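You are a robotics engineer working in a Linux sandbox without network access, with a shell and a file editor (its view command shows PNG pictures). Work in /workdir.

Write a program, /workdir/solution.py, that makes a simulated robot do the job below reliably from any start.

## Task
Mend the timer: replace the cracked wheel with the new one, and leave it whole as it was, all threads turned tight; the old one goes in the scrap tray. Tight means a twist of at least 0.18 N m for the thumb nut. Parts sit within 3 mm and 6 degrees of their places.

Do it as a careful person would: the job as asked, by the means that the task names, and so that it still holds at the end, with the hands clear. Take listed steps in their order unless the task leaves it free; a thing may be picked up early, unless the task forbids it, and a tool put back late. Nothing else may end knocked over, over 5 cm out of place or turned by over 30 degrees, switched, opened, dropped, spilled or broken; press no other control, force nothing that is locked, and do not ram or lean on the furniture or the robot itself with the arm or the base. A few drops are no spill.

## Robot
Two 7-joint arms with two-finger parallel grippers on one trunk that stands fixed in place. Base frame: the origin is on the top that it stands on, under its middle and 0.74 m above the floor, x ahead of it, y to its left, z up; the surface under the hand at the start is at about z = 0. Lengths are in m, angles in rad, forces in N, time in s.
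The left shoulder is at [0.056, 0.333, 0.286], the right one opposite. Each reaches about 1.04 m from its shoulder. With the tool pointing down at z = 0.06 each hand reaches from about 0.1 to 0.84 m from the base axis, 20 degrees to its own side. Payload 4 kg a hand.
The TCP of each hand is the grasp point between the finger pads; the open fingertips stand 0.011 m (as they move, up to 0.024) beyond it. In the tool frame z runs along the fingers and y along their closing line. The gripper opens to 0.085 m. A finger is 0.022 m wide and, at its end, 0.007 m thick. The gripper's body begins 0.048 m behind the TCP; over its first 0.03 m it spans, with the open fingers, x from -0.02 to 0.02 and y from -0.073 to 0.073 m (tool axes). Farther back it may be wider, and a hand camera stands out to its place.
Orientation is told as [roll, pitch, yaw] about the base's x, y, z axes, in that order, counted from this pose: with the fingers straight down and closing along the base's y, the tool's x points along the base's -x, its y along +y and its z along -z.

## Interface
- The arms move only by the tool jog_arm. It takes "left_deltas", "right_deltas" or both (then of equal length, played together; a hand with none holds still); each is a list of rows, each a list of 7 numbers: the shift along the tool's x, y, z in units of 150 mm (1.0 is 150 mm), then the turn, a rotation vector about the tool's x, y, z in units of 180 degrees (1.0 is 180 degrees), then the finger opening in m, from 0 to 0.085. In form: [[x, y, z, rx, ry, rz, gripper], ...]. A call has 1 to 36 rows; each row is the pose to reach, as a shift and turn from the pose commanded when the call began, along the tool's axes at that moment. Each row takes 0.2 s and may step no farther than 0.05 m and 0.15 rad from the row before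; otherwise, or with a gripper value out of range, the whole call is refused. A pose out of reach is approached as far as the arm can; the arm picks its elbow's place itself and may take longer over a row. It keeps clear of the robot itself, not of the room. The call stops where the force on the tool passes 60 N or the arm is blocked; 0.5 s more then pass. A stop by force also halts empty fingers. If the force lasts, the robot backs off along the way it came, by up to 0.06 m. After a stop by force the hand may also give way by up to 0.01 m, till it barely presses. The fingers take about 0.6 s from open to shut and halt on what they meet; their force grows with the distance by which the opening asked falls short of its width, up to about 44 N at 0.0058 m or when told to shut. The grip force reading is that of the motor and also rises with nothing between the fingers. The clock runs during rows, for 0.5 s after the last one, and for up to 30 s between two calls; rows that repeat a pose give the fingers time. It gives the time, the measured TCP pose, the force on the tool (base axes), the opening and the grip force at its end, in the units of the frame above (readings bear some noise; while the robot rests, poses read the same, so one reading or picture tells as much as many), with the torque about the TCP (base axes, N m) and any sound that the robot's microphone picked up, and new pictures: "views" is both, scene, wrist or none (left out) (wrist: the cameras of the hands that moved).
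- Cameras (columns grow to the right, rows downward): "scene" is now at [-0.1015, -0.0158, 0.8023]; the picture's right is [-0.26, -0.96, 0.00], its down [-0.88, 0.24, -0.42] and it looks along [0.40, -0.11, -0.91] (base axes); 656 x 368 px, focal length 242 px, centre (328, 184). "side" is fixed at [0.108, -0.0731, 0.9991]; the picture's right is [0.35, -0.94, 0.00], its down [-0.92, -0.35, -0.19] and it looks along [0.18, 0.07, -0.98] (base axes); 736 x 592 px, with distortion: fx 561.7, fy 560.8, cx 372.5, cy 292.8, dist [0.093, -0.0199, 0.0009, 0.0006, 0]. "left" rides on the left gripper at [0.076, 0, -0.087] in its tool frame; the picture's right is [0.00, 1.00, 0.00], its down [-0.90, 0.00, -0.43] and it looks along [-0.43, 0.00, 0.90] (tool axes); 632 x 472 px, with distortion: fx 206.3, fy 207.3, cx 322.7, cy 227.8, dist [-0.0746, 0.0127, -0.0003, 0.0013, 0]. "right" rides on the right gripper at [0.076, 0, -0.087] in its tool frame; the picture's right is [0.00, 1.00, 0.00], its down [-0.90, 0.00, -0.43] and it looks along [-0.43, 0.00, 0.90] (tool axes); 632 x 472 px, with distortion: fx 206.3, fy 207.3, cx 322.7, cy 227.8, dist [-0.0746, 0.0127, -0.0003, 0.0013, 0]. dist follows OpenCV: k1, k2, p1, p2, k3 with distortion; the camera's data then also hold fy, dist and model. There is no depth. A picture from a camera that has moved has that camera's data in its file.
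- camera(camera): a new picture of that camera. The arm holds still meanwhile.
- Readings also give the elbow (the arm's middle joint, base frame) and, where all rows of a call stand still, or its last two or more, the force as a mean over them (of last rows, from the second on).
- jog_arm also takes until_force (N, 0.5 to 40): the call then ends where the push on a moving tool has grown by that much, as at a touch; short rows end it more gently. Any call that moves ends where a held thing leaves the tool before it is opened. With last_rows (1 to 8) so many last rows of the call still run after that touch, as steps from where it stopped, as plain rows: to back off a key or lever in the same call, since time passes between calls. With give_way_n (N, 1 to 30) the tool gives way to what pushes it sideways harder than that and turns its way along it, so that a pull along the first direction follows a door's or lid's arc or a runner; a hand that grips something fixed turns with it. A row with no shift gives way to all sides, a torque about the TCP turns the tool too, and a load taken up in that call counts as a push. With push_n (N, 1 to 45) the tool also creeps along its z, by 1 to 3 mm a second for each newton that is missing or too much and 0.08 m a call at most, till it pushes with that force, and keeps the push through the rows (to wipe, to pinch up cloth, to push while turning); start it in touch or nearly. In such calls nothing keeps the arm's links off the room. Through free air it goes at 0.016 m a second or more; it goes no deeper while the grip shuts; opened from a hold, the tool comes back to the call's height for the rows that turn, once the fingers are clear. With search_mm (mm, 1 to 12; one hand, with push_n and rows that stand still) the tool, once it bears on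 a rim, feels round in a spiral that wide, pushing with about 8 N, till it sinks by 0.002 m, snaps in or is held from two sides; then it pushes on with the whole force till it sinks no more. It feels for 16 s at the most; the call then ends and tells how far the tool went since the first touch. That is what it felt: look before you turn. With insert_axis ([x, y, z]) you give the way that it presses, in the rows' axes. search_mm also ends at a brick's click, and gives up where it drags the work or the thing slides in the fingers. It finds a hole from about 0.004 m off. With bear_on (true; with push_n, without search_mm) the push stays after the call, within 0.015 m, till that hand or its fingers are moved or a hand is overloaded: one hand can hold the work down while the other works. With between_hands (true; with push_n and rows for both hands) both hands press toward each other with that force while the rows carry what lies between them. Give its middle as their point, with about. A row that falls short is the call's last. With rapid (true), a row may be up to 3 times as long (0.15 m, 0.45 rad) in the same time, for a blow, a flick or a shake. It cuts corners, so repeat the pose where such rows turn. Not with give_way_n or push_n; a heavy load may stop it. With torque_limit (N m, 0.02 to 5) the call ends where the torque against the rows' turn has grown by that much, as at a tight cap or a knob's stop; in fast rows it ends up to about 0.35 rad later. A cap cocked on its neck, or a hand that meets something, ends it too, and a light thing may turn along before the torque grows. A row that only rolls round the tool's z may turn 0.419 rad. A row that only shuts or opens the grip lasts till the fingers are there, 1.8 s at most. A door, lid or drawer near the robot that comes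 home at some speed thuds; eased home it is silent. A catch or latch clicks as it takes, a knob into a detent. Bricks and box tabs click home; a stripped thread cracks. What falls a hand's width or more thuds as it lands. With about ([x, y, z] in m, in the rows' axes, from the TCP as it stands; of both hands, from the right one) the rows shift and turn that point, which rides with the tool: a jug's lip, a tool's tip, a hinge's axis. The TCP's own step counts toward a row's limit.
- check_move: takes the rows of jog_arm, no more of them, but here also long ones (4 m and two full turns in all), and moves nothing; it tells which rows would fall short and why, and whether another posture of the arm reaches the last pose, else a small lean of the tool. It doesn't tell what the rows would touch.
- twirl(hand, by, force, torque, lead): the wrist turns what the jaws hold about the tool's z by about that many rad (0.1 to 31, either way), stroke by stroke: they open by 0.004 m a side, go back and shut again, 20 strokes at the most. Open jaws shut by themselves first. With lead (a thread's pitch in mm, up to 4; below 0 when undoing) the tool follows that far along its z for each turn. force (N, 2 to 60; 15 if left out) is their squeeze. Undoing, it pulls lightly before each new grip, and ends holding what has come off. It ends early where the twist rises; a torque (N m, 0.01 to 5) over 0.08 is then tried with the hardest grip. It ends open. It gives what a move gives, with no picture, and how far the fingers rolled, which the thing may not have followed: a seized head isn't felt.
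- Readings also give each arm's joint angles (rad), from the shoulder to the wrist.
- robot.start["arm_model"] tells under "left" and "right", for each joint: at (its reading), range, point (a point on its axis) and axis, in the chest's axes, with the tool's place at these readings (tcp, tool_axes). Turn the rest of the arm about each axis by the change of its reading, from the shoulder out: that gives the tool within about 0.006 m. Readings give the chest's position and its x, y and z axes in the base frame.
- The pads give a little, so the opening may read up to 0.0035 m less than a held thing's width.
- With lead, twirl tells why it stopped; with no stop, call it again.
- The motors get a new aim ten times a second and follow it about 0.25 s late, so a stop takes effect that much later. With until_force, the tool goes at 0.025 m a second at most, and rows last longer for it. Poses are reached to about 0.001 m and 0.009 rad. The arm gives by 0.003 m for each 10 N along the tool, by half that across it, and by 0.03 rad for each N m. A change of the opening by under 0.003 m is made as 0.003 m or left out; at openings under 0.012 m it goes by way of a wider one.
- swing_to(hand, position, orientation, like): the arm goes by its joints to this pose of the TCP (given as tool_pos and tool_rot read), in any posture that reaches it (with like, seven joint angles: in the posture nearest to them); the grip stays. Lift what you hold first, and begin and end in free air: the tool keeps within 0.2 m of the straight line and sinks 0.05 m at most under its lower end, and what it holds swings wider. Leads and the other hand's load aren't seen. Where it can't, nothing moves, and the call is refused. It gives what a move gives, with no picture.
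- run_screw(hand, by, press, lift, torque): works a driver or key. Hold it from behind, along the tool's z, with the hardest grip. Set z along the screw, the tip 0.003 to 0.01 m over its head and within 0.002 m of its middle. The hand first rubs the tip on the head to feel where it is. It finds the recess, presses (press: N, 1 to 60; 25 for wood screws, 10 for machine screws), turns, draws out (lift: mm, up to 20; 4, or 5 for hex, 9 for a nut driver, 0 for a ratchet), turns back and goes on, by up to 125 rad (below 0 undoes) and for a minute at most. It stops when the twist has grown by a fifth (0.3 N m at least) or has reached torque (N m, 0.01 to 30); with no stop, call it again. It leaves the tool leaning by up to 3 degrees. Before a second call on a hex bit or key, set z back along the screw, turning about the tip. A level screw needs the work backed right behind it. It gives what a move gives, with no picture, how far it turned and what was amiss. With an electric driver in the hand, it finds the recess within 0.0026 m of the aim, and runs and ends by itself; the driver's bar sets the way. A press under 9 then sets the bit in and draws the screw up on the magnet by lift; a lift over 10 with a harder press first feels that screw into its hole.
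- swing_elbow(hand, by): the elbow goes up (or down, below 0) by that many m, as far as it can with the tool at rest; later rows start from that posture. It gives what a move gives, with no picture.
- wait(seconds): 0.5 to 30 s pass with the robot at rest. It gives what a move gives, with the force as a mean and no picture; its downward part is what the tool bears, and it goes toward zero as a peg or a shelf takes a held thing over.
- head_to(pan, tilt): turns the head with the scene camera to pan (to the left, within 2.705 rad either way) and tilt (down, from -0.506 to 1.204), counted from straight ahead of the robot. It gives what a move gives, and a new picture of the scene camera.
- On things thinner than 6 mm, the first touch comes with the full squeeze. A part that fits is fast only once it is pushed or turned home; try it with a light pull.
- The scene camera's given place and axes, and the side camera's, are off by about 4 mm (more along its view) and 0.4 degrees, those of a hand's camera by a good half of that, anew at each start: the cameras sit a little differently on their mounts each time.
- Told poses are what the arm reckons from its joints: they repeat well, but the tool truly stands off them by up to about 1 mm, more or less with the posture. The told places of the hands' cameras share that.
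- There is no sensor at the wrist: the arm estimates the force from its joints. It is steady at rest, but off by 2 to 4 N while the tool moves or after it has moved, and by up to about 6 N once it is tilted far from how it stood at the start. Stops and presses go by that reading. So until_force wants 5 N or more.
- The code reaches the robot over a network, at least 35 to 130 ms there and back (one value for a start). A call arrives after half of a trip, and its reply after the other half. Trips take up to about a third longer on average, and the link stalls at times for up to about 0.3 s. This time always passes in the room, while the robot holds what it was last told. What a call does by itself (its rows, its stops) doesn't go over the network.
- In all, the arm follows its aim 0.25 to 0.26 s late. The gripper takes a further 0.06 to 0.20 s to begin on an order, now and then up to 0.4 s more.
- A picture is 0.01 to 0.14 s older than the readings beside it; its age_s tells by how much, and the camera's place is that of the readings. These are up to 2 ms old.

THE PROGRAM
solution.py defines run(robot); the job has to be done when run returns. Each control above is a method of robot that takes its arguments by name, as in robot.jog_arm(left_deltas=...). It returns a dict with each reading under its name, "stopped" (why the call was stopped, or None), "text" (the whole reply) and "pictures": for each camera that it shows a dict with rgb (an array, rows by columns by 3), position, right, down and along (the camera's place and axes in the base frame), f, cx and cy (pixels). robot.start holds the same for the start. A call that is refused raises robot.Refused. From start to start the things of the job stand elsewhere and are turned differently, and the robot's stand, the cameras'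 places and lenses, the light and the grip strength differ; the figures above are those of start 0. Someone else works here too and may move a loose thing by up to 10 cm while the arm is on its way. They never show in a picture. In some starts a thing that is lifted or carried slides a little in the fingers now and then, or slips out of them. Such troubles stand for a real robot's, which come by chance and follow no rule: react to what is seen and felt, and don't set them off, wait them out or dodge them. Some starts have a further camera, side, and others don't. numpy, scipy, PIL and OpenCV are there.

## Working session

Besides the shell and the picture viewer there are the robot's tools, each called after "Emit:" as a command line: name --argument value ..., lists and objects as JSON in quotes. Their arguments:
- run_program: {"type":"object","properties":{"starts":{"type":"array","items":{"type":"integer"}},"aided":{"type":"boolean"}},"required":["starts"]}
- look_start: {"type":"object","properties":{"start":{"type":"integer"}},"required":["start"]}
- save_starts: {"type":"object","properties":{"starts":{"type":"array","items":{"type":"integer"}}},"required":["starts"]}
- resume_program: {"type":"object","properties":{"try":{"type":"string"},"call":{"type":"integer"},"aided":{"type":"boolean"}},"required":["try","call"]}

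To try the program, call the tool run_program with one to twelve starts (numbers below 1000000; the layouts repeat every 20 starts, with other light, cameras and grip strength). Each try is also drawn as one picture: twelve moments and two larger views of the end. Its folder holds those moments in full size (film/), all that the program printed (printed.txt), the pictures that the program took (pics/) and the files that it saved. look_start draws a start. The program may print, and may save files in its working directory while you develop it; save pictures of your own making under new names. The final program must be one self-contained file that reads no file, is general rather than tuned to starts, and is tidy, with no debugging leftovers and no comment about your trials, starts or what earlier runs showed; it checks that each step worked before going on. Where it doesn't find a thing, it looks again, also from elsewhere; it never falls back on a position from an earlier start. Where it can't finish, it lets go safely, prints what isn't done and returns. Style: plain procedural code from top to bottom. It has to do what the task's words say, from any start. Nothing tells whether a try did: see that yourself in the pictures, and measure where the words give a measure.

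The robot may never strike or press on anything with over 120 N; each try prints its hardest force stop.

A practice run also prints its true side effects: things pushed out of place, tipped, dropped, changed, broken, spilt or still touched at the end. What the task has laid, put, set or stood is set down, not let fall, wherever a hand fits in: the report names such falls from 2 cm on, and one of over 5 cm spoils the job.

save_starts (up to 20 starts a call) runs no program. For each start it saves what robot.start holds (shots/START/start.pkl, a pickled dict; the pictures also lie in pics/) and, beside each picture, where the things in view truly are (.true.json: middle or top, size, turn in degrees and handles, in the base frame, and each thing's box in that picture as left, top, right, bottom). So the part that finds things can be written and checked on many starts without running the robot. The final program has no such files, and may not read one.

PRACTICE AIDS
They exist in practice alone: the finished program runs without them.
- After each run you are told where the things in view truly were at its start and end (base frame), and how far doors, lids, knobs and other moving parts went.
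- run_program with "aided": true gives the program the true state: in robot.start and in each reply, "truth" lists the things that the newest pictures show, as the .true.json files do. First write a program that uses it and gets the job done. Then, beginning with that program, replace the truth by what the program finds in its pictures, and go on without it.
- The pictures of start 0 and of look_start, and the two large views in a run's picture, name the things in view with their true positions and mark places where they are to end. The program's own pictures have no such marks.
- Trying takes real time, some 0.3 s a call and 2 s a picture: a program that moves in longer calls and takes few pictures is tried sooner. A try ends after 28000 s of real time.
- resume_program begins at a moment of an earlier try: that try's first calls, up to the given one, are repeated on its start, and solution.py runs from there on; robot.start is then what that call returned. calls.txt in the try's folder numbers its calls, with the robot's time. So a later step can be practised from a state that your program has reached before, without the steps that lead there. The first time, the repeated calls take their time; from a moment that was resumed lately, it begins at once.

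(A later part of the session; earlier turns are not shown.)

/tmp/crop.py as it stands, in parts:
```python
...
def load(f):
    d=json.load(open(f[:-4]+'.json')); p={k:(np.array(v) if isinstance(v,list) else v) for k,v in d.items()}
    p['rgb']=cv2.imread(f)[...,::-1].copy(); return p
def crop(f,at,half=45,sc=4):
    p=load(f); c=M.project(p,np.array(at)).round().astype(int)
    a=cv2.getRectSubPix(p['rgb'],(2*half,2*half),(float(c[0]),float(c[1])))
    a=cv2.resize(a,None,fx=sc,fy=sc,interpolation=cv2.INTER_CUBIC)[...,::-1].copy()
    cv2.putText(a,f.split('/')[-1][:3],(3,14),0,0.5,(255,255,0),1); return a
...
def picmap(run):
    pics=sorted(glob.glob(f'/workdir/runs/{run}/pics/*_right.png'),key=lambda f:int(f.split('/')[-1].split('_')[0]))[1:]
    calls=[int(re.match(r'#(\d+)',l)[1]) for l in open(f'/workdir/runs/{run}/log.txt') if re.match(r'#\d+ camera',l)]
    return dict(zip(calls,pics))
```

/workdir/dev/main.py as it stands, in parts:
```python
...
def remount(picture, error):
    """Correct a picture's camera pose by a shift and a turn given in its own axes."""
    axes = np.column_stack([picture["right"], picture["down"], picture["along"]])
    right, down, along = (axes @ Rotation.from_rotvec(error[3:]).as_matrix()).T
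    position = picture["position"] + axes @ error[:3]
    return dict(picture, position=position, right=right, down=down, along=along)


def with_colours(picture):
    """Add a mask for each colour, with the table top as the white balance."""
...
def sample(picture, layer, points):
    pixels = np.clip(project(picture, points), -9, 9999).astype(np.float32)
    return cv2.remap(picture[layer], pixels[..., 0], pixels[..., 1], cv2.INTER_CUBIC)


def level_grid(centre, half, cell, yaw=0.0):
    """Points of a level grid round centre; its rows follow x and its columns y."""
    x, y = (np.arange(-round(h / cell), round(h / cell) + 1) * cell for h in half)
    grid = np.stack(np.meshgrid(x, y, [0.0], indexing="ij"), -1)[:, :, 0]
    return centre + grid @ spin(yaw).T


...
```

```bash
cd /workdir && dev/ctx 019_start0 3 6 45 170; echo ------; dev/ctx 019_start18 1 6 75 170
```

```text
        TRUE winding knob ([0.28, 0.093, 0.104], -86.0, 0)
    FORCED DROP knob [0.2794 0.0932 0.1199]
#546 jog_ r1 t1161.6 [0.2801, 0.0927, 0.1195] [-0.002, -0.002, -0.033] F[0.2, 2.8, -1.3] w 0.0432 q[0.6 0.8 1.7 1.4] 
        TRUE new wheel ([0.239, 0.099, 0.037], -89.0, 0)
        TRUE winding knob ([0.285, 0.093, 0.045], -88.0, 31)
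#547 jog_ r2 t1163.0 [0.2825, 0.099, 0.1197] [0.0, -0.002, 0.004] F[-1.2, 0.9, 0.7] w 0.0 q[0.6 0.8 1.6 1.5] 
    !!!!! the knob slipped out of the fingers
#548 jog_ r1 t1164.0 [0.2825, 0.099, 0.1197] [0.0, -0.002, 0.004] F[-1.2, 0.9, 0.8] w 0.012 q[0.6 0.8 1.6 1.5] 
    ===== press the knob on
#549 jog_ r8 t1166.2 [0.3324, 0.099, 0.3202] [0.002, -0.003, 0.005] F[0.8, 0.3, 0.6] w 0.0853 q[0.5 0.7 1.2 1.7] 
#550 camera
#551 jog_ r5 t1167.9 [0.3499, -0.0007, 0.3202] [0.002, -0.004, -0.004] F[1.5, 3.6, 0.5] w 0.0853 q[0.2 0.5 1.4 1.9] 
#552 camera
#553 jog_ r6 t1169.8 [0.3793, -0.1204, 0.3202] [0.0, -0.004, -0.004] F[0.6, 2.4, 0.5] w 0.0853 q[-0.3  0.4  1.6  2.2] 
#554 camera
#555 jog_ r13 t1173.1 [0.5893, -0.3206, 0.1105] [-0.005, 0.0, -0.677] F[-1.2, 2.9, -0.5] w 0.0853 q[-0.4  0.9  1.5  2. ] 
#556 camera
#557 jog_ r12 t1176.1 [0.5898, -0.3201, 0.1107] [-0.002, -0.002, -2.25] F[0.0, 1.0, 0.3] w 0.0853 q[-0.2  0.8  1.5  0.6] 
#558 jog_ r13 t1179.3 [0.5894, -0.3205, 0.1106] [-0.002, 0.0, 2.461] F[0.2, 0.9, 0.0] w 0.0853 q[ 0.   0.7  1.5 -0.7] 
#559 camera
    !!!!! the knob is not where it was seen
#560 jog_ r8 t1181.7 [0.5893, -0.3198, 0.3306] [-0.003, 0.0, 2.463] F[0.7, 2.4, -1.5] w 0.0853 q[ 0.   0.5  1.1 -0.7] 
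#561 jog_ r14 t1185.1 [0.5045, -0.235, 0.3301] [0.005, -0.004, -1.91] F[2.8, 1.6, 0.6] w 0.0853 q[-0.1  0.4  1.3  0.9] 
#562 jog_ r14 t1188.4 [0.4196, -0.1506, 0.3299] [-0.005, -0.002, 0.003] F[2.9, 1.8, -1.3] w 0.0853 q[-0.2  0.3  1.5  2.4] 
#563 swin r0 t1190.4 [0.4199, -0.1502, 0.3303] [-0.002, 0.0, 0.0] F[0.2, 1.8, -1.1] w 0.0853 q[0.1 0.3 1.5 2.6] hand position orientation like
    ===== press the knob on
#564 jog_ r3 t1191.6 [0.3795, -0.1195, 0.32] [-0.002, 0.0, 0.002] F[0.9, 1.6, -0.2] w 0.0853 q[0.2 0.2 1.6 2.5] 
#565 camera
#566 jog_ r13 t1194.9 [0.5882, -0.3172, 0.1093] [0.002, 0.0, 0.021] F[-0.8, 1.8, -0.8] w 0.0853 q[-0.2  0.8  1.5  2.9] 
#567 camera
#568 jog_ r12 t1197.9 [0.5884, -0.3167, 0.1095] [-0.004, 0.002, -1.548] F[2.0, 1.5, -0.4] w 0.0853 q[0.  0.7 1.5 1.6] 
#569 jog_ r13 t1201.1 [0.5885, -0.3173, 0.1094] [-0.003, 0.0, -3.121] F[0.7, 1.0, -0.9] w 0.0853 q[0.3 0.7 1.5 0.3] 
#570 camera
    !!!!! the knob is not where it was seen
#571 jog_ r8 t1203.4 [0.5885, -0.3176, 0.3302] [-0.003, 0.002, -3.119] F[1.4, 1.3, -0.1] w 0.0853 q[0.3 0.6 1.1 0.2] 
#572 jog_ r12 t1206.3 [0.504, -0.2334, 0.3293] [0.004, -0.002, -1.559] F[1.0, -1.4, 0.8] w 0.0853 q[0.3 0.3 1.4 1.4] 
#573 jog_ r12 t1209.3 [0.4201, -0.1495, 0.3303] [0.0, 0.0, 0.004] F[1.4, 0.9, -1.0] w 0.0853 q[0.3 0.2 1.5 2.6] 
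#574 swin r0 t1210.6 [0.4201, -0.1501, 0.3298] [0.001, 0.002, 0.0] F[0.4, 0.3, -0.6] w 0.0853 q[0.2 0.2 1.5 2.6] hand position orientation like
    ===== press the knob on
#575 jog_ r3 t1211.7 [0.3798, -0.12, 0.3198] [-0.002, -0.003, 0.0] F[2.0, -0.6, -0.5] w 0.0853 q[0.2 0.2 1.6 2.5] 
#576 camera
#577 jog_ r13 t1215.2 [0.5904, -0.3186, 0.1106] [0.002, -0.002, -1.286] F[-0.5, 2.2, -1.1] w 0.0853 q[-0.   0.7  1.5  1.8] 
#578 camera
#579 jog_ r12 t1218.2 [0.5903, -0.3183, 0.1106] [-0.003, 0.0, -2.861] F[-0.9, 0.2, -1.0] w 0.0853 q[0.2 0.7 1.5 0.5] 
#580 jog_ r13 t1221.3 [0.5903, -0.3177, 0.1106] [-0.004, 0.004, 1.855] F[-0.8, 1.4, 0.6] w 0.0853 q[ 0.5  0.8  1.5 -0.8] 
#581 camera
    !!!!! the knob is not where it was seen
#582 jog_ r8 t1223.7 [0.5896, -0.3182, 0.3308] [-0.005, 0.003, 1.857] F[-0.8, 2.6, 0.8] w 0.0853 q[ 0.4  0.6  1.1 -1. ] 
#583 jog_ r16 t1227.6 [0.5047, -0.2337, 0.3303] [0.004, 0.0, -2.212] F[0.3, 2.6, -1.9] w 0.0853 q[0.5 0.4 1.4 0.8] 
#584 jog_ r16 t1231.3 [0.42, -0.1495, 0.3297] [0.0, -0.004, 0.005] F[1.4, 0.7, -0.6] w 0.0853 q[0.4 0.2 1.5 2.7] 
#585 swin r0 t1233.0 [0.4197, -0.1496, 0.3292] [-0.005, 0.002, 0.003] F[2.4, 0.7, -0.3] w 0.0853 q[0.2 0.3 1.5 2.6] hand position orientation like
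    ===== press the knob on
------
#52 jog_ r1 t66.7 [0.2908, 0.0771, 0.1256] [-0.004, -0.004, 0.956] F[0.7, -0.3, -0.7] w 0.0344 q[0.5 0.8 1.7 2.5] 
        TRUE winding knob ([0.291, 0.077, 0.109], -90.0, 0)
    FORCED DROP knob [0.2908 0.0771 0.1256]
#53 jog_ r1 t67.7 [0.2909, 0.0783, 0.1248] [-0.004, -0.002, 0.956] F[0.4, -0.6, -0.5] w 0.0428 q[0.5 0.8 1.7 2.5] 
        TRUE winding knob ([0.29, 0.078, 0.065], -93.0, 0)
#54 jog_ r4 t69.0 [0.2904, -0.0193, 0.1256] [-0.005, -0.004, 0.956] F[0.7, 0.6, 2.6] w 0.0 q[0.3 0.6 2.  2.5] 
    !!!!! the knob slipped out of the fingers
#55 jog_ r1 t70.0 [0.2905, -0.0195, 0.1256] [-0.005, -0.004, 0.956] F[0.6, 0.2, 1.1] w 0.012 q[0.3 0.6 2.  2.5] 
#56 jog_ r1 t70.8 [0.2904, -0.0195, 0.1255] [-0.005, -0.004, 0.956] F[0.8, 0.2, 1.1] w 0.012 q[0.3 0.6 2.  2.5] 
#57 jog_ l3 t71.9 [0.3036, 0.1554, 0.0967] [-0.618, 0.526, -0.171] F[1.3, 0.3, -0.7] w 0.0 q[-0.7  1.2  2.   2.4] 
#58 jog_ l6 t73.7 [0.3041, 0.1554, 0.1767] [-0.618, 0.524, -0.169] F[1.0, 0.3, -0.8] w 0.0 q[-0.7  1.   2.   2.4] 
#59 jog_ l11 t76.4 [0.323, 0.256, 0.2963] [-0.009, 0.0, 0.005] F[-0.4, -1.4, -1.1] w 0.0 q[-1.2  0.4  1.9  2.3] 
#60 jog_ l2 t77.4 [0.3235, 0.2564, 0.3297] [-0.005, 0.0, 0.005] F[0.3, 0.1, -1.3] w 0.0 q[-1.2  0.4  1.8  2.4] 
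#61 jog_ l12 t80.5 [0.3487, 0.6014, 0.3275] [-0.005, 0.002, 0.005] F[-0.2, -2.0, 0.0] w 0.0 q[-1.6  0.9  1.5  3. ] 
    ===== take the knob off
#62 jog_ r9 t82.9 [0.3401, 0.1012, 0.3206] [-0.003, -0.002, 0.0] F[0.9, -1.2, -0.1] w 0.0852 q[0.6 0.6 1.1 1.9] 
#63 camera
#64 jog_ r5 t84.5 [0.3397, -0.0181, 0.3204] [-0.002, -0.004, 0.002] F[1.1, 0.4, -0.2] w 0.0852 q[0.3 0.4 1.5 2. ] 
#65 camera
#66 jog_ r2 t85.7 [0.3487, 0.0017, 0.3202] [-0.003, -0.002, 0.002] F[-0.2, -0.8, -0.3] w 0.0852 q[0.3 0.4 1.4 2. ] 
#67 camera
#68 jog_ r6 t87.6 [0.3793, -0.1195, 0.3207] [-0.002, -0.002, 0.0] F[-0.1, 0.8, 0.1] w 0.0852 q[-0.   0.3  1.6  2.3] 
#69 camera
#70 jog_ r12 t90.8 [0.3283, 0.1814, 0.3199] [-0.003, -0.002, 0.002] F[0.1, -0.9, 0.7] w 0.0852 q[0.8 0.8 0.8 1.8] 
#71 camera
#72 jog_ r7 t92.9 [0.2487, 0.0506, 0.3198] [-0.002, -0.004, 0.002] F[1.1, -0.1, 0.3] w 0.0852 q[0.6 0.4 1.5 1.8] 
#73 camera
#74 jog_ r9 t95.5 [0.2948, 0.0788, 0.1098] [-0.003, -0.002, 0.002] F[-1.0, -0.9, 0.6] w 0.0852 q[0.6 0.7 1.7 1.6] 
#75 camera
#76 jog_ r12 t98.5 [0.2954, 0.0785, 0.1107] [0.0, -0.004, -1.569] F[0.6, -0.5, -0.9] w 0.0852 q[0.9 0.6 1.7 0.4] 
#77 jog_ r13 t101.7 [0.2952, 0.0787, 0.1105] [0.002, 0.002, -3.141] F[0.6, -0.1, 0.1] w 0.0852 q[ 1.2  0.6  1.7 -0.9] 
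#78 camera
    rough [0.2958 0.0777 0.0473] [(153, array([0.0646, 0.0449])), (180, array([0.03, 0.03]))]
    ring [0.2931 0.0774 0.0683] r 18.04 of 17.1 misfit 0.18
    ring [0.2961 0.0783 0.0683] r 17.02 of 17.1 misfit 0.51
    LIES knob awkwardly [0.2958 0.0777 0.0473]
    best grip [  0.215 -90.      0.      0.007]
#79 jog_ r12 t105.0 [0.2962, 0.0773, 0.1199] [0.005, -0.002, -1.571] F[-0.5, 0.8, -0.2] w 0.0504 q[0.9 0.6 1.7 0.4] 
#80 jog_ r8 t107.2 [0.2955, 0.0777, 0.0804] [0.003, -0.004, -1.564] F[0.0, 0.7, 1.2] w 0.0504 q[0.9 0.7 1.7 0.4] until_force
#81 jog_ r5 t108.7 [0.2952, 0.0774, 0.0723] [0.001, -0.004, -1.566] F[0.0, -0.2, 1.7] w 0.0504 q[0.9 0.7 1.7 0.4] until_force
#82 jog_ r1 t110.4 [0.2902, 0.078, 0.0727] [-0.009, -0.007, -1.564] F[-8.3, -1.6, 2.8] w 0.04 q[0.9 0.7 1.7 0.4] 
#83 jog_ r6 t111.5 [0.2914, 0.0769, 0.0727] [-0.007, -0.011, -1.562] F[1.3, -2.2, 0.8] w 0.04 q[0.9 0.7 1.7 0.4] until_force STOP row 3 : the force on the tool changed
        TRUE timer bridge ([0.291, 0.099, 0.05], -90.0, 0)
        TRUE thumb nut ([0.291, 0.179, 0.061], -90.0, 0)
        TRUE thumb nut ([0.291, 0.019, 0.061], -90.0, 0)
        TRUE winding knob ([0.291, 0.077, 0.065], -93.0, 0)
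        TRUE cracked wheel ([0.291, 0.099, 0.037], -90.0, 0)
        TRUE token timer chassis ([0.291, 0.099, 0.034], -90.0, 0)
#84 jog_ r1 t112.4 [0.2913, 0.0768, 0.0727] [-0.004, -0.005, -1.562] F[1.5, -2.6, 0.8] w 0.04 q[0.9 0.7 1.7 0.4] until_force
#85 jog_ r1 t113.3 [0.2904, 0.0779, 0.0725] [-0.005, 0.002, -1.562] F[0.4, -0.2, 1.1] w 0.0524 q[0.9 0.7 1.7 0.4] 
#86 jog_ r4 t114.7 [0.2903, 0.0779, 0.1101] [-0.003, 0.003, -1.562] F[0.7, -0.4, -0.5] w 0.0524 q[0.9 0.6 1.7 0.4] 
    !!!!! the knob is caught on something
#87 jog_ r8 t116.9 [0.2909, 0.0765, 0.3303] [-0.003, 0.003, -1.562] F[0.3, -0.4, -0.2] w 0.0524 q[0.9 0.4 1.3 0.4] 
#88 jog_ r12 t119.8 [0.4192, -0.1501, 0.3293] [0.007, 0.005, 0.003] F[0.8, -0.3, 1.0] w 0.0852 q[0.1 0.3 1.5 2.6] 
#89 swin r0 t120.6 [0.4203, -0.1494, 0.3306] [-0.001, 0.0, 0.0] F[0.5, 0.3, -1.1] w 0.0852 q[0.2 0.3 1.5 2.6] hand position orientation like
    ===== take the knob off
#90 jog_ r10 t123.2 [0.3406, 0.0998, 0.3192] [-0.001, 0.002, 0.0] F[0.8, -1.6, 0.5] w 0.0852 q[0.7 0.5 1.1 2. ] 
#91 camera
#92 jog_ r2 t124.2 [0.3453, 0.0774, 0.3194] [0.0, 0.002, 0.0] F[0.8, 0.1, -0.7] w 0.0852 q[0.7 0.5 1.2 2. ] 
#93 camera
#94 jog_ r4 t125.8 [0.3498, -0.0008, 0.3196] [0.002, 0.0, -0.002] F[0.7, 0.7, -0.3] w 0.0852 q[0.5 0.4 1.4 2.1] 
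#95 camera
#96 jog_ r6 t127.7 [0.38, -0.1208, 0.3195] [0.002, 0.0, -0.002] F[1.6, 0.5, -1.0] w 0.0852 q[0.2 0.2 1.6 2.5] 
#97 camera
#98 jog_ r13 t131.1 [0.5839, -0.3075, 0.109] [0.002, -0.002, 0.045] F[0.1, 1.0, -0.2] w 0.0852 q[-0.2  0.7  1.5  2.9] 
        TRUE porch mug ([0.65, -0.45, 0.048], 50.0, 0)
        TRUE leaflet ([0.559, 0.015, 0.133], -95.0, 0)
#99 camera
#100 jog_ r12 t134.1 [0.584, -0.3072, 0.1092] [0.0, 0.002, -1.529] F[1.1, -0.9, -0.1] w 0.0852 q[0.  0.7 1.5 1.6] 
#101 jog_ r13 t137.3 [0.5837, -0.3071, 0.1092] [0.0, 0.002, -3.098] F[0.6, -1.6, 1.0] w 0.0852 q[0.3 0.7 1.5 0.3] 
#102 camera
    !!!!! the knob is not where it was seen
#103 jog_ r8 t139.8 [0.5836, -0.3077, 0.3298] [0.0, 0.002, -3.096] F[-0.3, 0.2, -0.7] w 0.0852 q[0.3 0.5 1.1 0.2] 
#104 jog_ r12 t142.7 [0.5019, -0.2291, 0.3301] [0.004, 0.002, -1.543] F[0.8, -0.3, -0.5] w 0.0852 q[0.3 0.3 1.4 1.4] 
#105 jog_ r12 t145.7 [0.4193, -0.1502, 0.3292] [-0.002, -0.003, 0.007] F[1.0, -0.3, 1.3] w 0.0852 q[0.3 0.2 1.5 2.6] 
#106 swin r0 t147.0 [0.4201, -0.15, 0.3304] [0.0, -0.002, 0.004] F[0.8, 0.6, -0.4] w 0.0852 q[0.2 0.2 1.5 2.6] hand position orientation like
    ===== take the knob off
#107 jog_ r10 t149.6 [0.3414, 0.1009, 0.3191] [-0.004, 0.0, -0.007] F[-0.4, -0.5, -0.6] w 0.0852 q[0.7 0.5 1.1 2. ] 
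#108 camera
#109 jog_ r9 t152.1 [0.38, -0.12, 0.3193] [-0.002, -0.002, -0.007] F[1.1, 0.5, 0.9] w 0.0852 q[0.2 0.2 1.6 2.4] 
```

```bash
cd /workdir && cat /tmp/crop.py; cat /tmp/k.py | head -50; for r in 1 15 18; do echo == $r; grep -n "TRUE leaflet" -B1 runs/019_start$r/log.txt | cut -c1-200 | tail -8; done
```

```text
import sys,json,cv2,numpy as np
sys.path.insert(0,'/workdir/dev')
import main as M
def load(f):
    d=json.load(open(f[:-4]+'.json')); p={k:(np.array(v) if isinstance(v,list) else v) for k,v in d.items()}
    p['rgb']=cv2.imread(f)[...,::-1].copy(); return p
def crop(f,at,half=45,sc=4):
    p=load(f); c=M.project(p,np.array(at)).round().astype(int)
    a=cv2.getRectSubPix(p['rgb'],(2*half,2*half),(float(c[0]),float(c[1])))
    a=cv2.resize(a,None,fx=sc,fy=sc,interpolation=cv2.INTER_CUBIC)[...,::-1].copy()
    cv2.putText(a,f.split('/')[-1][:3],(3,14),0,0.5,(255,255,0),1); return a
import glob,re
def picmap(run):
    pics=sorted(glob.glob(f'/workdir/runs/{run}/pics/*_right.png'),key=lambda f:int(f.split('/')[-1].split('_')[0]))[1:]
    calls=[int(re.match(r'#(\d+)',l)[1]) for l in open(f'/workdir/runs/{run}/log.txt') if re.match(r'#\d+ camera',l)]
    return dict(zip(calls,pics))
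exec(open('/tmp/crop.py').read())
M.note=lambda *a:None
import os,collections,time
from multiprocessing import Pool
def job(run):
    m=picmap(run); L=open(f'runs/{run}/log.txt').read().split('\n'); out=[]; C=collections.Counter()
    v=np.array(re.search(r'calibrated \d+ \[(.*)\]','\n'.join(L))[1].split(),float)/1000
    M.S.update({'timer':M.at_height(v,0),'timer yaw':0.0,'parts':[]}); step=''; cams=[]
    for l in L:
        if '=====' in l: step=l.strip()[6:]
        g=re.match(r'\s+timer \[(.*)\]',l)
        if g: M.S['timer']=np.array(g[1].split(),float)
        g=re.match(r'\s+LIES knob .* \[(.*)\]',l)
        if g:
            at=np.array(g[1].split(),float)
            for c in cams[-3:]:
                p=M.with_colours(M.remount(load(m[c]),v[3:]))
                ok=any(M.apart(b['at'],at)<0.015 for b in M.patches(p,M.KNOB,0.0105,2.0)); C['table',ok]+=1
                if not ok: out.append(('MISS',run,c,at))
        g=re.match(r'#(\d+) camera',l)
        if g:
            cams.append(int(g[1])); p=load(m[int(g[1])])
            p=M.with_colours(M.remount(p,v[3:]))
            if len(cams)<=6:
                ok=any(M.apart(b['at'],M.S['timer'])<0.015 for b in M.patches(p,M.KNOB,0.06,2.0)); C['timer',ok]+=1
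                if not ok: out.append(('MISS on timer',run,g[1]))
                continue
            if p['position'][2]<0.35 or not ('knob' in step or 'nut' in step): continue
            for b in M.strange_patches(p,M.KNOB,0.0105):
                r=M.on_level(p,b['at'],0.05)
                if b['size'][1]>0.029 and not b['on_table'] and M.apart(b['at'],M.S['timer'])<0.16 and not ('knob' in step and M.apart(r,M.S['timer'])<0.02): out.append((run[4:]+'#'+g[1],step[:14],(r-M.S['timer'])[:2].round(2).tolist(),(b['size']*1e3).round().tolist(),round(b['shade'])))
    return out,C
runs=[r for r in sorted(os.listdir('runs')) if r[:3] in ('015','016','018')]
with Pool(8) as P: res=P.map(job,runs)
for o,_ in res:
    for x in o[:4]: print(*x)
print(sum((c for _,c in res),collections.Counter()))
== 1
10-        TRUE scrap tray ([0.32, -0.23, 0.015], -90.0, 0)
11:        TRUE leaflet ([0.521, 0.179, 0.133], -84.0, 0)
--
507-#263 jog_ r19 t563.2 [0.4731, 0.1073, 0.1089] [0.0, 0.004, 0.005] F[-0.7, -0.1, -0.4] Mz -0.13 w 0.0852 q[0.7 0.9 1.2 2.3] 
508:        TRUE leaflet ([0.528, 0.183, 0.133], -84.0, 0)
== 15
10-        TRUE cracked wheel ([0.19, 0.2, 0.037], -90.0, 0)
11:        TRUE leaflet ([0.463, 0.081, 0.133], -92.0, 0)
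--
420-#210 jog_ r12 t436.9 [0.3709, 0.0831, 0.1101] [-0.002, 0.004, -1.573] F[-1.9, -0.8, 2.6] Mz 0.05 w 0.0851 q[0.6 0.8 1.5 0.3] 
421:        TRUE leaflet ([0.464, 0.082, 0.133], -92.0, 0)
422-#211 jog_ r13 t440.0 [0.4087, 0.0819, 0.1088] [0.006, 0.007, 0.0] F[-1.0, -1.5, -0.4] Mz 0.06 w 0.0851 q[0.4 0.9 1.4 1.7] 
423:        TRUE leaflet ([0.472, 0.086, 0.133], -93.0, 0)
== 18
173-        TRUE porch mug ([0.65, -0.45, 0.048], 50.0, 0)
174:        TRUE leaflet ([0.559, 0.015, 0.133], -95.0, 0)
--
189-#111 jog_ r13 t155.4 [0.5831, -0.3102, 0.1089] [-0.002, 0.004, -1.274] F[0.8, 0.0, -1.0] Mz -0.07 w 0.0852 q[0.  0.7 1.5 1.8] 
190:        TRUE leaflet ([0.563, 0.017, 0.133], -94.0, 0)
--
205-#124 jog_ r13 t181.8 [0.586, -0.3051, 0.1104] [0.0, 0.0, -0.649] F[0.0, -0.4, 0.2] Mz 0.06 w 0.0852 q[-0.1  0.7  1.5  2.3] 
206:        TRUE leaflet ([0.568, 0.016, 0.133], -93.0, 0)
```

```bash
cd /workdir && cat > /tmp/v.py <<'E'
exec(open('/tmp/crop.py').read())
m=picmap('019_start0')
a=cv2.imread(m[554]); b=cv2.imread(m[556]); c=cv2.imread(m[550])
d=crop(m[550],[0.285,0.093,0.045],59,4)
d=cv2.copyMakeBorder(d,0,0,0,632-472,0)
cv2.imwrite('v/a.png',np.vstack([np.hstack([a,b]),np.hstack([c,d])]))
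E
python /tmp/v.py; python - <<'E'
import json,glob
f=sorted(glob.glob('/workdir/shots/18/pics/*scene*.true.json')+glob.glob('/workdir/shots/18/*/*.true.json'))[0]
d=json.load(open(f))
for t in (d if isinstance(d,list) else d.get('things',d)):
    print({k:v for k,v in t.items() if k!='box'})
E
cat /tmp/slips.py; python /tmp/slips.py 019 | head -40
```

```text
{'name': 'timer bridge', 'centre': [0.29, 0.1, 0.05], 'size': [0.19, 0.04, 0.008], 'yaw': -90.0, 'tilt': 0, 'foot_top_z': [0.046, 0.054]}
{'name': 'ratchet gear', 'centre': [0.29, 0.145, 0.037], 'size': [0.036, 0.036, 0.014], 'yaw': -90.0, 'tilt': 0, 'foot_top_z': [0.03, 0.044]}
{'name': 'new wheel', 'centre': [0.321, -0.061, 0.007], 'size': [0.052, 0.052, 0.014], 'yaw': -123.0, 'tilt': 0, 'foot_top_z': [0.0, 0.014]}
{'name': 'timer gear', 'centre': [0.29, 0.053, 0.037], 'size': [0.04, 0.04, 0.014], 'yaw': -90.0, 'tilt': 0, 'foot_top_z': [0.03, 0.044]}
{'name': 'thumb nut', 'centre': [0.29, 0.18, 0.061], 'size': [0.026, 0.025, 0.014], 'yaw': -90.0, 'tilt': 0, 'foot_top_z': [0.054, 0.068]}
{'name': 'thumb nut', 'centre': [0.29, 0.02, 0.061], 'size': [0.026, 0.025, 0.014], 'yaw': -90.0, 'tilt': 0, 'foot_top_z': [0.054, 0.068]}
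{'name': 'winding knob', 'centre': [0.29, 0.1, 0.066], 'size': [0.036, 0.035, 0.022], 'yaw': -90.0, 'tilt': 0, 'foot_top_z': [0.055, 0.077]}
{'name': 'cracked wheel', 'centre': [0.29, 0.1, 0.037], 'size': [0.052, 0.052, 0.014], 'yaw': -90.0, 'tilt': 0, 'foot_top_z': [0.03, 0.044]}
{'name': 'meter scrap', 'top': [0.32, -0.23, 0.004], 'size': [0.124, 0.104], 'yaw': -90.0}
{'name': 'leaflet', 'centre': [0.547, 0.02, 0.133], 'size': [0.42, 0.193, 0.265], 'yaw': -98.0, 'tilt': 0, 'foot_top_z': [0.0, 0.265]}
{'name': 'token timer chassis', 'centre': [0.29, 0.1, 0.034], 'size': [0.2, 0.13, 0.067], 'yaw': -90.0, 'tilt': 0, 'foot_top_z': [0.0, 0.067]}
{'name': 'scrap tray', 'centre': [0.32, -0.23, 0.015], 'size': [0.13, 0.11, 0.03], 'yaw': -90.0, 'tilt': 0, 'foot_top_z': [0.0, 0.03]}
import re,glob,sys,numpy as np
n=0;runs=0
for f in sorted(glob.glob('/workdir/runs/*/log.txt')):
    run=f.split('/')[-2]
    if run[:3]<sys.argv[1]: continue
    L=open(f).read().split('\n'); runs+=1; timer=None; step=''
    for i,l in enumerate(L):
        g=re.match(r'\s+timer \[(.*)\]',l)
        if g: timer=np.array(g[1].split(),float)
        if '=====' in l: step=l.strip()[6:20]
        if 'slipped out' in l and not any('FORCED DROP' in x for x in L[max(0,i-12):i]):
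            j=i
            while not L[j].startswith('#'): j-=1
            p=np.array(eval(re.search(r't[\d.]+ (\[.*?\])',L[j])[1]))
            lies=next((x.strip() for x in L[i:i+60] if 'LIES' in x),'')
            g=re.search(r'\[(.*)\]',lies); at=(np.array(g[1].split(),float)-timer).round(2) if g else ''
            print(run,step,'|',l.split('the ')[1].split(' slipped')[0],(p-timer).round(2),lies[5:].split('[')[0].split(' ',1)[-1][-12:],at)
print(runs)
019_start11 take the left  | left nut [-0.08 -0.24  0.14] nut flat  [-0.08 -0.23  0.  ]
019_start11 put the cracke | cracked wheel [-0.  -0.   0.1] its pin None 
019_start12 take the left  | left nut [0.   0.08 0.11] its pin None 
019_start12 screw the left | left nut [0.07 0.17 0.1 ] nut flat  [0.06 0.14 0.  ]
019_start3 take the knob  | knob [ 0.12 -0.18  0.1 ] upside down  [ 0.11 -0.24  0.  ]
019_start3 take the bridg | bridge [-0.13  0.    0.11] flat  [-0.11  0.    0.  ]
10
```

View /workdir/v/a.png

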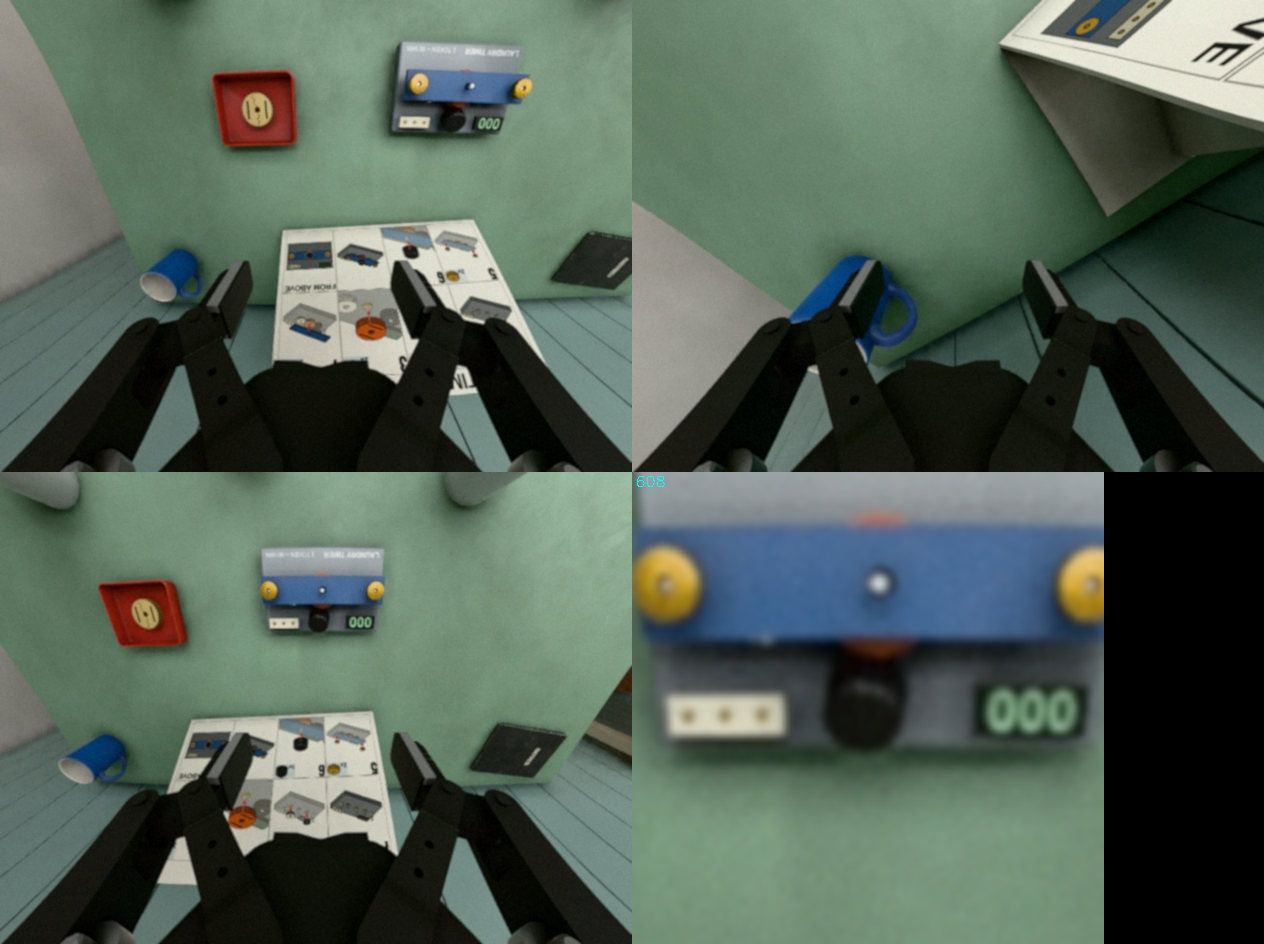

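```bash
cd /workdir && for r in 11 3 7 12 6 1; do f=runs/019_start$r/log.txt; echo "=== $r"; grep -n '!!!!!' $f | grep -n "did not close\|not seen in its" | while IFS=: read n l rest; do echo "--$rest"; sed -n $((l-40)),$((l))p $f | grep "LIES\|best grip\|rough\|measured\|from above" | tail -4 | cut -c1-130; sed -n 1,${l}p $f | grep "TRUE" | grep "$(echo $rest | grep -o 'bridge\|new wheel\|knob')" | tail -2; sed -n $((l-12)),$((l))p $f | grep "^#" | tail -3 | sed 's/ Mz [-0-9.]*//; s/ q\[[^]]*\]//' | cut -c1-150; done; done
```

```text
=== 11
--    !!!!! the fingers did not close on the bridge
    rough [0.244  0.1476 0.0362] [(92, array([0.2423, 0.0595])), (91, array([0.2461, 0.0447]))]
    LIES bridge awkwardly [0.244  0.1476 0.0362]
    best grip [  0.124 -88.8     0.08    0.002]
        TRUE timer bridge ([0.243, 0.148, 0.038], -89.0, 24)
        TRUE timer bridge ([0.241, 0.148, 0.03], -91.0, 0)
#216 jog_ r4 t447.4 [0.2447, 0.0674, 0.0598] [0.002, 0.002, -1.548] F[-1.4, -0.9, 1.1] w 0.056 until_force STOP stopped in row 4 (right hand): the for
#217 jog_ r1 t448.2 [0.2453, 0.0673, 0.0652] [-0.004, -0.007, -1.553] F[-2.8, -0.1, -0.1] w 0.0556 
#218 jog_ r1 t449.6 [0.2461, 0.0676, 0.0648] [-0.003, -0.005, -1.553] F[0.3, -0.9, 0.7] w 0.0 
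=== 3
--    !!!!! the fingers did not close on the knob
    rough [0.3659 0.0361 0.0281] [(0, array([0.042, 0.034])), (90, array([0.048, 0.036]))]
    LIES knob awkwardly [0.3659 0.0361 0.0281]
    best grip [   0.099 -180.       0.       0.   ]
        TRUE winding knob ([0.379, 0.041, 0.109], -127.0, 0)
        TRUE winding knob ([0.379, 0.041, 0.011], -133.0, 0)
#71 jog_ r12 t98.5 [0.3655, 0.0357, 0.0607] [-0.002, -0.005, 3.14] F[0.3, -0.1, -1.0] w 0.0505 until_force
#72 jog_ r4 t99.9 [0.3659, 0.0361, 0.0523] [0.0, -0.007, 3.14] F[0.3, -0.9, -0.8] w 0.0505 until_force
#73 jog_ r1 t101.3 [0.3659, 0.0361, 0.0523] [0.0, -0.005, 3.14] F[0.3, -1.0, -0.7] w 0.0 
--    !!!!! the fingers did not close on the knob
    best grip [0.363 0.    0.    0.026]
    rough [0.3659 0.0345 0.0273] [(0, array([0.046, 0.038])), (90, array([0.04 , 0.036]))]
    LIES knob awkwardly [0.3659 0.0345 0.0273]
    best grip [   0.11 -180.      0.      0.  ]
        TRUE winding knob ([0.379, 0.041, 0.109], -127.0, 0)
        TRUE winding knob ([0.379, 0.041, 0.011], -133.0, 0)
#138 jog_ r12 t219.2 [0.3655, 0.0334, 0.0599] [0.0, -0.004, 3.138] F[-0.1, 0.0, -0.3] w 0.0502 until_force
#139 jog_ r4 t220.6 [0.3654, 0.0336, 0.0521] [0.0, -0.004, 3.138] F[-0.6, -0.9, -1.3] w 0.0502 until_force
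#140 jog_ r1 t221.9 [0.3664, 0.0336, 0.052] [0.0, -0.004, 3.138] F[-1.8, -0.6, -1.2] w 0.0 
--    !!!!! the fingers did not close on the bridge
    rough [0.1776 0.101  0.0014] [(91, array([0.2004, 0.0483])), (90, array([0.2  , 0.048]))]
    measured bridge [0.1771 0.101  0.0005] 90.3
    LIES bridge flat [0.1771 0.101  0.    ]
    best grip [  0.028 -89.662   0.      0.   ]
        TRUE timer bridge ([0.147, 0.167, 0.004], -90.0, 0)
        TRUE timer bridge ([0.162, 0.171, 0.004], -92.0, 0)
#498 jog_ r1 t988.2 [0.1772, 0.1013, 0.0283] [0.0, -0.002, -1.564] F[-0.1, -1.3, 3.3] w 0.0521 
#499 jog_ r1 t988.9 [0.1764, 0.1011, 0.0277] [-0.005, 0.0, -1.562] F[-0.5, -2.0, 9.9] w 0.0528 
#500 jog_ r1 t990.1 [0.1789, 0.1041, 0.0319] [0.004, 0.009, -1.569] F[1.2, -1.1, 13.5] w 0.0 
--    !!!!! the fingers did not close on the new wheel
    rough [0.3232 0.0843 0.0311] [(141, array([0.0529, 0.0514])), (8, array([0.0538, 0.0506]))]
    measured new wheel [0.3222 0.0844 0.027 ] 173.0
    LIES new wheel awkwardly [0.3222 0.0844 0.027 ]
    best grip [   0.251 -150.       0.       0.009]
        TRUE new wheel ([0.322, 0.085, 0.033], 174.0, 0)
        TRUE new wheel ([0.324, 0.092, 0.033], 172.0, 0)
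#591 jog_ r4 t1139.2 [0.3218, 0.0846, 0.0544] [0.0, 0.0, -2.614] F[0.5, 0.1, -0.4] w 0.0684 until_force STOP stopped in row 4 (right hand): the force 
#592 jog_ r1 t1139.9 [0.321, 0.085, 0.0617] [-0.002, -0.001, -2.614] F[0.2, 1.3, -4.5] w 0.0684 
#593 jog_ r1 t1141.5 [0.3225, 0.0844, 0.0638] [-0.002, 0.002, -2.621] F[1.2, 0.4, 0.6] w 0.0 
--    !!!!! the fingers did not close on the new wheel
    rough [0.3265 0.0843 0.0317] [(45, array([0.0543, 0.0515])), (0, array([0.054, 0.054]))]
    measured new wheel [0.3268 0.0853 0.0264] 171.6
    LIES new wheel awkwardly [0.3268 0.0853 0.0264]
    best grip [0.263 0.    0.    0.01 ]
        TRUE new wheel ([0.327, 0.086, 0.033], 172.0, 0)
        TRUE new wheel ([0.328, 0.108, 0.033], 172.0, 0)
#617 jog_ r4 t1184.7 [0.3279, 0.086, 0.0542] [-0.003, 0.002, -0.003] F[-1.3, 0.4, 0.1] w 0.0684 until_force STOP stopped in row 4 (right hand): the fo
#618 jog_ r1 t1185.5 [0.3286, 0.0841, 0.0619] [0.005, 0.002, -0.004] F[-0.8, -0.5, -2.1] w 0.0684 
#619 jog_ r1 t1186.8 [0.328, 0.0851, 0.064] [0.007, -0.002, -0.004] F[-0.1, -0.7, -0.4] w 0.0 
=== 7
--    !!!!! the fingers did not close on the bridge
    rough [0.1704 0.0902 0.0025] [(92, array([0.1991, 0.0478])), (92, array([0.199 , 0.0488]))]
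    measured bridge [0.1699 0.0904 0.0006] 91.5
    LIES bridge flat [0.1699 0.0904 0.    ]
    best grip [  0.011 -88.463   0.      0.   ]
        TRUE timer bridge ([0.13, 0.174, 0.004], -89.0, 0)
        TRUE timer bridge ([0.151, 0.177, 0.004], -90.0, 0)
#207 jog_ r1 t446.3 [0.1697, 0.0907, 0.0282] [-0.003, -0.002, -1.546] F[1.4, -0.9, 2.8] w 0.052 
#208 jog_ r1 t447.1 [0.1695, 0.091, 0.0277] [-0.011, 0.0, -1.543] F[1.6, -2.8, 9.3] w 0.0524 
#209 jog_ r1 t448.5 [0.1717, 0.0933, 0.0316] [0.004, 0.004, -1.55] F[3.0, -2.6, 16.3] w 0.0 
=== 12
--    !!!!! the fingers did not close on the new wheel
    measured new wheel [ 0.3316 -0.291   0.0008] -67.3
    from above [(array([ 0.332 , -0.29  ,  0.0312]), 90, array([0.05, 0.05]))]
    LIES new wheel flat [ 0.3316 -0.291   0.    ]
    best grip [  0.044 -72.325   0.      0.   ]
        TRUE new wheel ([0.357, -0.256, 0.007], -69.0, 0)
        TRUE new wheel ([0.33, -0.263, 0.007], -70.0, 0)
#281 jog_ r1 t613.2 [0.3348, -0.2899, 0.029] [0.023, 0.0, -1.264] F[3.4, 2.5, 13.9] w 0.0666 
#282 jog_ r1 t614.0 [0.3297, -0.2915, 0.0222] [0.005, -0.002, -1.262] F[1.2, 0.7, 5.8] w 0.0669 
#283 jog_ r1 t619.7 [0.3247, -0.2924, 0.0243] [-0.011, -0.002, -1.258] F[-6.5, -1.2, 16.6] w 0.0253 
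=== 6
--    !!!!! the fingers did not close on the new wheel
    measured new wheel [0.1202 0.0547 0.0003] 139.4
    from above [(array([0.121 , 0.055 , 0.0312]), 0, array([0.052, 0.052]))]
    LIES new wheel flat [0.1202 0.0547 0.    ]
    best grip [  0.128 -35.6     0.      0.   ]
        TRUE new wheel ([0.121, 0.054, 0.007], 138.0, 0)
        TRUE new wheel ([0.117, 0.127, 0.007], 139.0, 0)
#238 jog_ r1 t500.3 [0.1196, 0.0548, 0.026] [-0.003, 0.0, -0.618] F[0.5, -0.5, 1.4] w 0.0644 
#239 jog_ r1 t501.1 [0.1209, 0.0546, 0.0239] [-0.003, 0.0, -0.618] F[0.2, -1.1, 1.4] w 0.0644 
#240 jog_ r1 t502.4 [0.1208, 0.0545, 0.0239] [-0.002, 0.0, -0.618] F[-0.2, -0.8, 1.7] w 0.0 
=== 1
--    !!!!! the new wheel is not seen in its place
    measured new wheel [0.2941 0.1    0.0298] -90.0
    LIES new wheel on its pin None
        TRUE new wheel ([0.4, 0.106, 0.009], 93.0, 2)
        TRUE new wheel ([0.399, 0.106, 0.007], 93.0, 0)
#244 jog_ r12 t523.0 [0.2896, 0.1027, 0.1085] [0.003, -0.011, -1.572] F[-1.3, -0.5, -0.3] w 0.0852 
#245 jog_ r13 t526.2 [0.2894, 0.1022, 0.109] [0.005, 0.0, 3.141] F[-0.4, -0.4, -0.4] w 0.0852 
#246 camera
```

```bash
cd /workdir && dev/ctx 019_start1 2 42 3 150
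```

```text
#228 jog_ r9 t496.9 [0.3347, 0.1029, 0.1187] [-0.007, 0.0, 0.007] F[0.7, -0.4, -0.3] w 0.052 q[0.5 0.8 1.5 1.6] 
        TRUE new wheel ([0.335, 0.103, 0.101], -180.0, 1)
#229 camera
    timer [0.2905 0.1018 0.    ] 0.43
#230 jog_ r8 t499.2 [0.3036, 0.1028, 0.1115] [-0.005, -0.007, -1.052] F[0.3, -1.1, -0.7] w 0.052 q[0.7 0.7 1.6 0.7] 
        TRUE new wheel ([0.303, 0.102, 0.094], 119.0, 0)
    FORCED DROP new wheel [0.3036 0.1028 0.1115]
#231 jog_ r1 t500.2 [0.3039, 0.1028, 0.1117] [-0.005, -0.007, -1.05] F[0.3, -1.3, -0.4] w 0.0608 q[0.7 0.7 1.6 0.7] 
        TRUE new wheel ([0.4, 0.106, 0.009], 93.0, 2)
#232 jog_ r4 t501.7 [0.2898, 0.102, 0.1086] [0.003, -0.01, -1.562] F[0.4, 0.6, -0.5] w 0.0 q[0.8 0.7 1.6 0.2] 
        TRUE new wheel ([0.399, 0.106, 0.007], 93.0, 0)
    !!!!! the new wheel slipped out of the fingers
#233 jog_ r1 t502.7 [0.2899, 0.102, 0.1086] [0.005, -0.01, -1.562] F[0.3, 0.6, -0.5] w 0.012 q[0.8 0.7 1.6 0.2] 
    ===== fit the new wheel
#234 jog_ r13 t505.9 [0.2899, 0.102, 0.1082] [-0.007, 0.0, 0.009] F[0.5, -0.5, 0.2] w 0.0852 q[0.6 0.8 1.6 1.5] 
#235 camera
#236 jog_ r12 t509.0 [0.2898, 0.1024, 0.1084] [-0.002, -0.009, -1.568] F[0.2, 0.5, 0.3] w 0.0852 q[0.8 0.7 1.6 0.2] 
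#237 jog_ r13 t512.2 [0.2894, 0.1025, 0.1085] [0.008, 0.002, -3.138] F[-0.5, -1.6, 0.0] w 0.0852 q[ 1.1  0.6  1.6 -1.1] 
#238 camera
    ring [0.294  0.0985 0.044 ] r 25.22 of 25.6 misfit 0.28
    ring [0.2943 0.1015 0.044 ] r 25.75 of 25.6 misfit 0.26
    ring [0.2941 0.0985 0.0438] r 25.26 of 25.6 misfit 0.28
    ring [0.2941 0.1015 0.0438] r 25.79 of 25.6 misfit 0.27
    measured new wheel [0.2941 0.1    0.0298] -90.0
    LIES new wheel on its pin None
#239 jog_ r12 t515.4 [0.3128, 0.1027, 0.114] [0.002, -0.003, -1.562] F[-0.4, -1.1, -1.1] w 0.0852 q[0.8 0.7 1.6 0.2] 
#240 jog_ r13 t518.6 [0.335, 0.103, 0.1186] [-0.009, 0.004, 0.01] F[-1.0, -1.2, -0.4] w 0.0852 q[0.5 0.8 1.5 1.6] 
#241 camera
    timer [0.2904 0.1018 0.    ] 0.4
#242 jog_ r3 t519.9 [0.2896, 0.1026, 0.1085] [-0.009, 0.002, 0.002] F[0.4, -0.2, -0.5] w 0.0852 q[0.6 0.8 1.6 1.5] 
#243 camera
#244 jog_ r12 t523.0 [0.2896, 0.1027, 0.1085] [0.003, -0.011, -1.572] F[-1.3, -0.5, -0.3] w 0.0852 q[0.8 0.7 1.6 0.2] 
#245 jog_ r13 t526.2 [0.2894, 0.1022, 0.109] [0.005, 0.0, 3.141] F[-0.4, -0.4, -0.4] w 0.0852 q[ 1.1  0.6  1.6 -1.1] 
#246 camera
    ring [0.2948 0.0994 0.044 ] r 25.86 of 25.6 misfit 0.34
    ring [0.2949 0.1014 0.044 ] r 25.77 of 25.6 misfit 0.31
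    ring [0.2946 0.0995 0.0439] r 25.83 of 25.6 misfit 0.4
    ring [0.2949 0.1014 0.0439] r 25.76 of 25.6 misfit 0.3
    !!!!! the new wheel is not seen in its place
#247 jog_ r8 t528.6 [0.2893, 0.1044, 0.3287] [0.007, 0.002, -3.14] F[-0.4, -0.8, -1.2] w 0.0852 q[ 1.1  0.4  1.2 -1.1] 
#248 jog_ r12 t531.6 [0.3543, -0.021, 0.3294] [0.002, -0.009, -1.567] F[-0.7, -0.1, -0.9] w 0.0852 q[0.6 0.3 1.4 0.7] 
#249 jog_ r12 t534.6 [0.4197, -0.1467, 0.3305] [-0.005, -0.004, 0.007] F[-0.9, -0.2, -1.6] w 0.0852 q[0.1 0.3 1.5 2.6] 
```

```bash
cd /workdir && cat > /tmp/cs.py <<'E'
exec(open('/tmp/crop.py').read())
M.note=lambda *a:None
import os,collections
from multiprocessing import Pool
P={'knob':M.KNOB,'left nut':M.NUT,'right nut':M.NUT,'bridge':M.BRIDGE,'new wheel':dict(M.WHEEL,colour='orange'),'cracked wheel':dict(M.WHEEL,colour='yellow')}
def job(run):
    m=picmap(run); T=open(f'runs/{run}/log.txt').read(); L=T.split('\n'); out=[]; cams=[]
    v=np.array(re.search(r'calibrated \d+ \[(.*)\]',T)[1].split(),float)/1000
    for l in L:
        g=re.match(r'#(\d+) camera',l)
        if g: cams.append(int(g[1]))
        g=re.match(r'\s+measured (.*) \[(.*)\]',l)
        if g:
            part=P[g[1]]; at=np.array(g[2].split(),float)
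            grid=M.level_grid(at+part['height']*M.UP,[0.33*part['size'][1]]*2,0.001)
            s=[float(M.sample(M.with_colours(M.remount(load(m[c]),v[3:])),{'black':'grey'}.get(part['colour'],part['colour']),grid).mean()) for c in cams[-2:]]
            out.append((g[1].split()[-1],round(min(s),2),round(max(s),2),run,cams[-1],at.tolist()))
    return out
runs=[r for r in sorted(os.listdir('runs')) if r[:3] in ('015','016','018','019')]
with Pool(2) as Q: res=sum(Q.map(job,runs),[])
for k in ('knob','nut','bridge','wheel'):
    r=sorted(x for x in res if x[0]==k); print(k,len(r),np.percentile([x[1] for x in r],[5,50]))
    for x in r[:4]: print('  ',x)
E
python /tmp/cs.py
```

```text
knob 53 [1. 1.]
   ('knob', 0.99, 1.0, '018_start17', 193, [0.4302, -0.0564, -0.0016])
   ('knob', 1.0, 1.0, '015_start10', 352, [0.4206, 0.1799, -0.0019])
   ('knob', 1.0, 1.0, '015_start13', 418, [0.208, -0.0106, -0.0093])
   ('knob', 1.0, 1.0, '015_start13', 474, [0.2086, -0.0083, -0.0099])
nut 181 [0.44 0.93]
   ('nut', 0.07, 0.99, '018_start5', 486, [0.2401, 0.1283, 0.0541])
   ('nut', 0.09, 1.0, '019_start6', 469, [0.2383, 0.0195, 0.0549])
   ('nut', 0.12, 1.0, '019_start6', 389, [0.2388, 0.1793, 0.0545])
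   ('nut', 0.23, 0.96, '015_start18', 395, [0.2903, 0.0192, 0.0544])
bridge 40 [0.9095 0.92  ]
   ('bridge', 0.9, 0.92, '018_start14', 249, [0.1693, 0.14, 0.0008])
   ('bridge', 0.9, 0.93, '018_start14', 214, [0.1594, 0.1, 0.0002])
   ('bridge', 0.91, 0.92, '015_start14', 209, [0.1596, 0.1006, 0.0])
   ('bridge', 0.91, 0.92, '015_start8', 226, [0.1596, 0.0997, 0.0002])
wheel 74 [0.876 0.97 ]
   ('wheel', 0.0, 0.0, '019_start1', 238, [0.2941, 0.1, 0.0298])
   ('wheel', 0.0, 0.02, '019_start0', 213, [0.2438, 0.0977, 0.0268])
   ('wheel', 0.57, 0.61, '018_start5', 355, [0.3767, -0.0338, 0.0114])
   ('wheel', 0.85, 0.87, '019_start11', 288, [0.2887, 0.1491, 0.0304])
```

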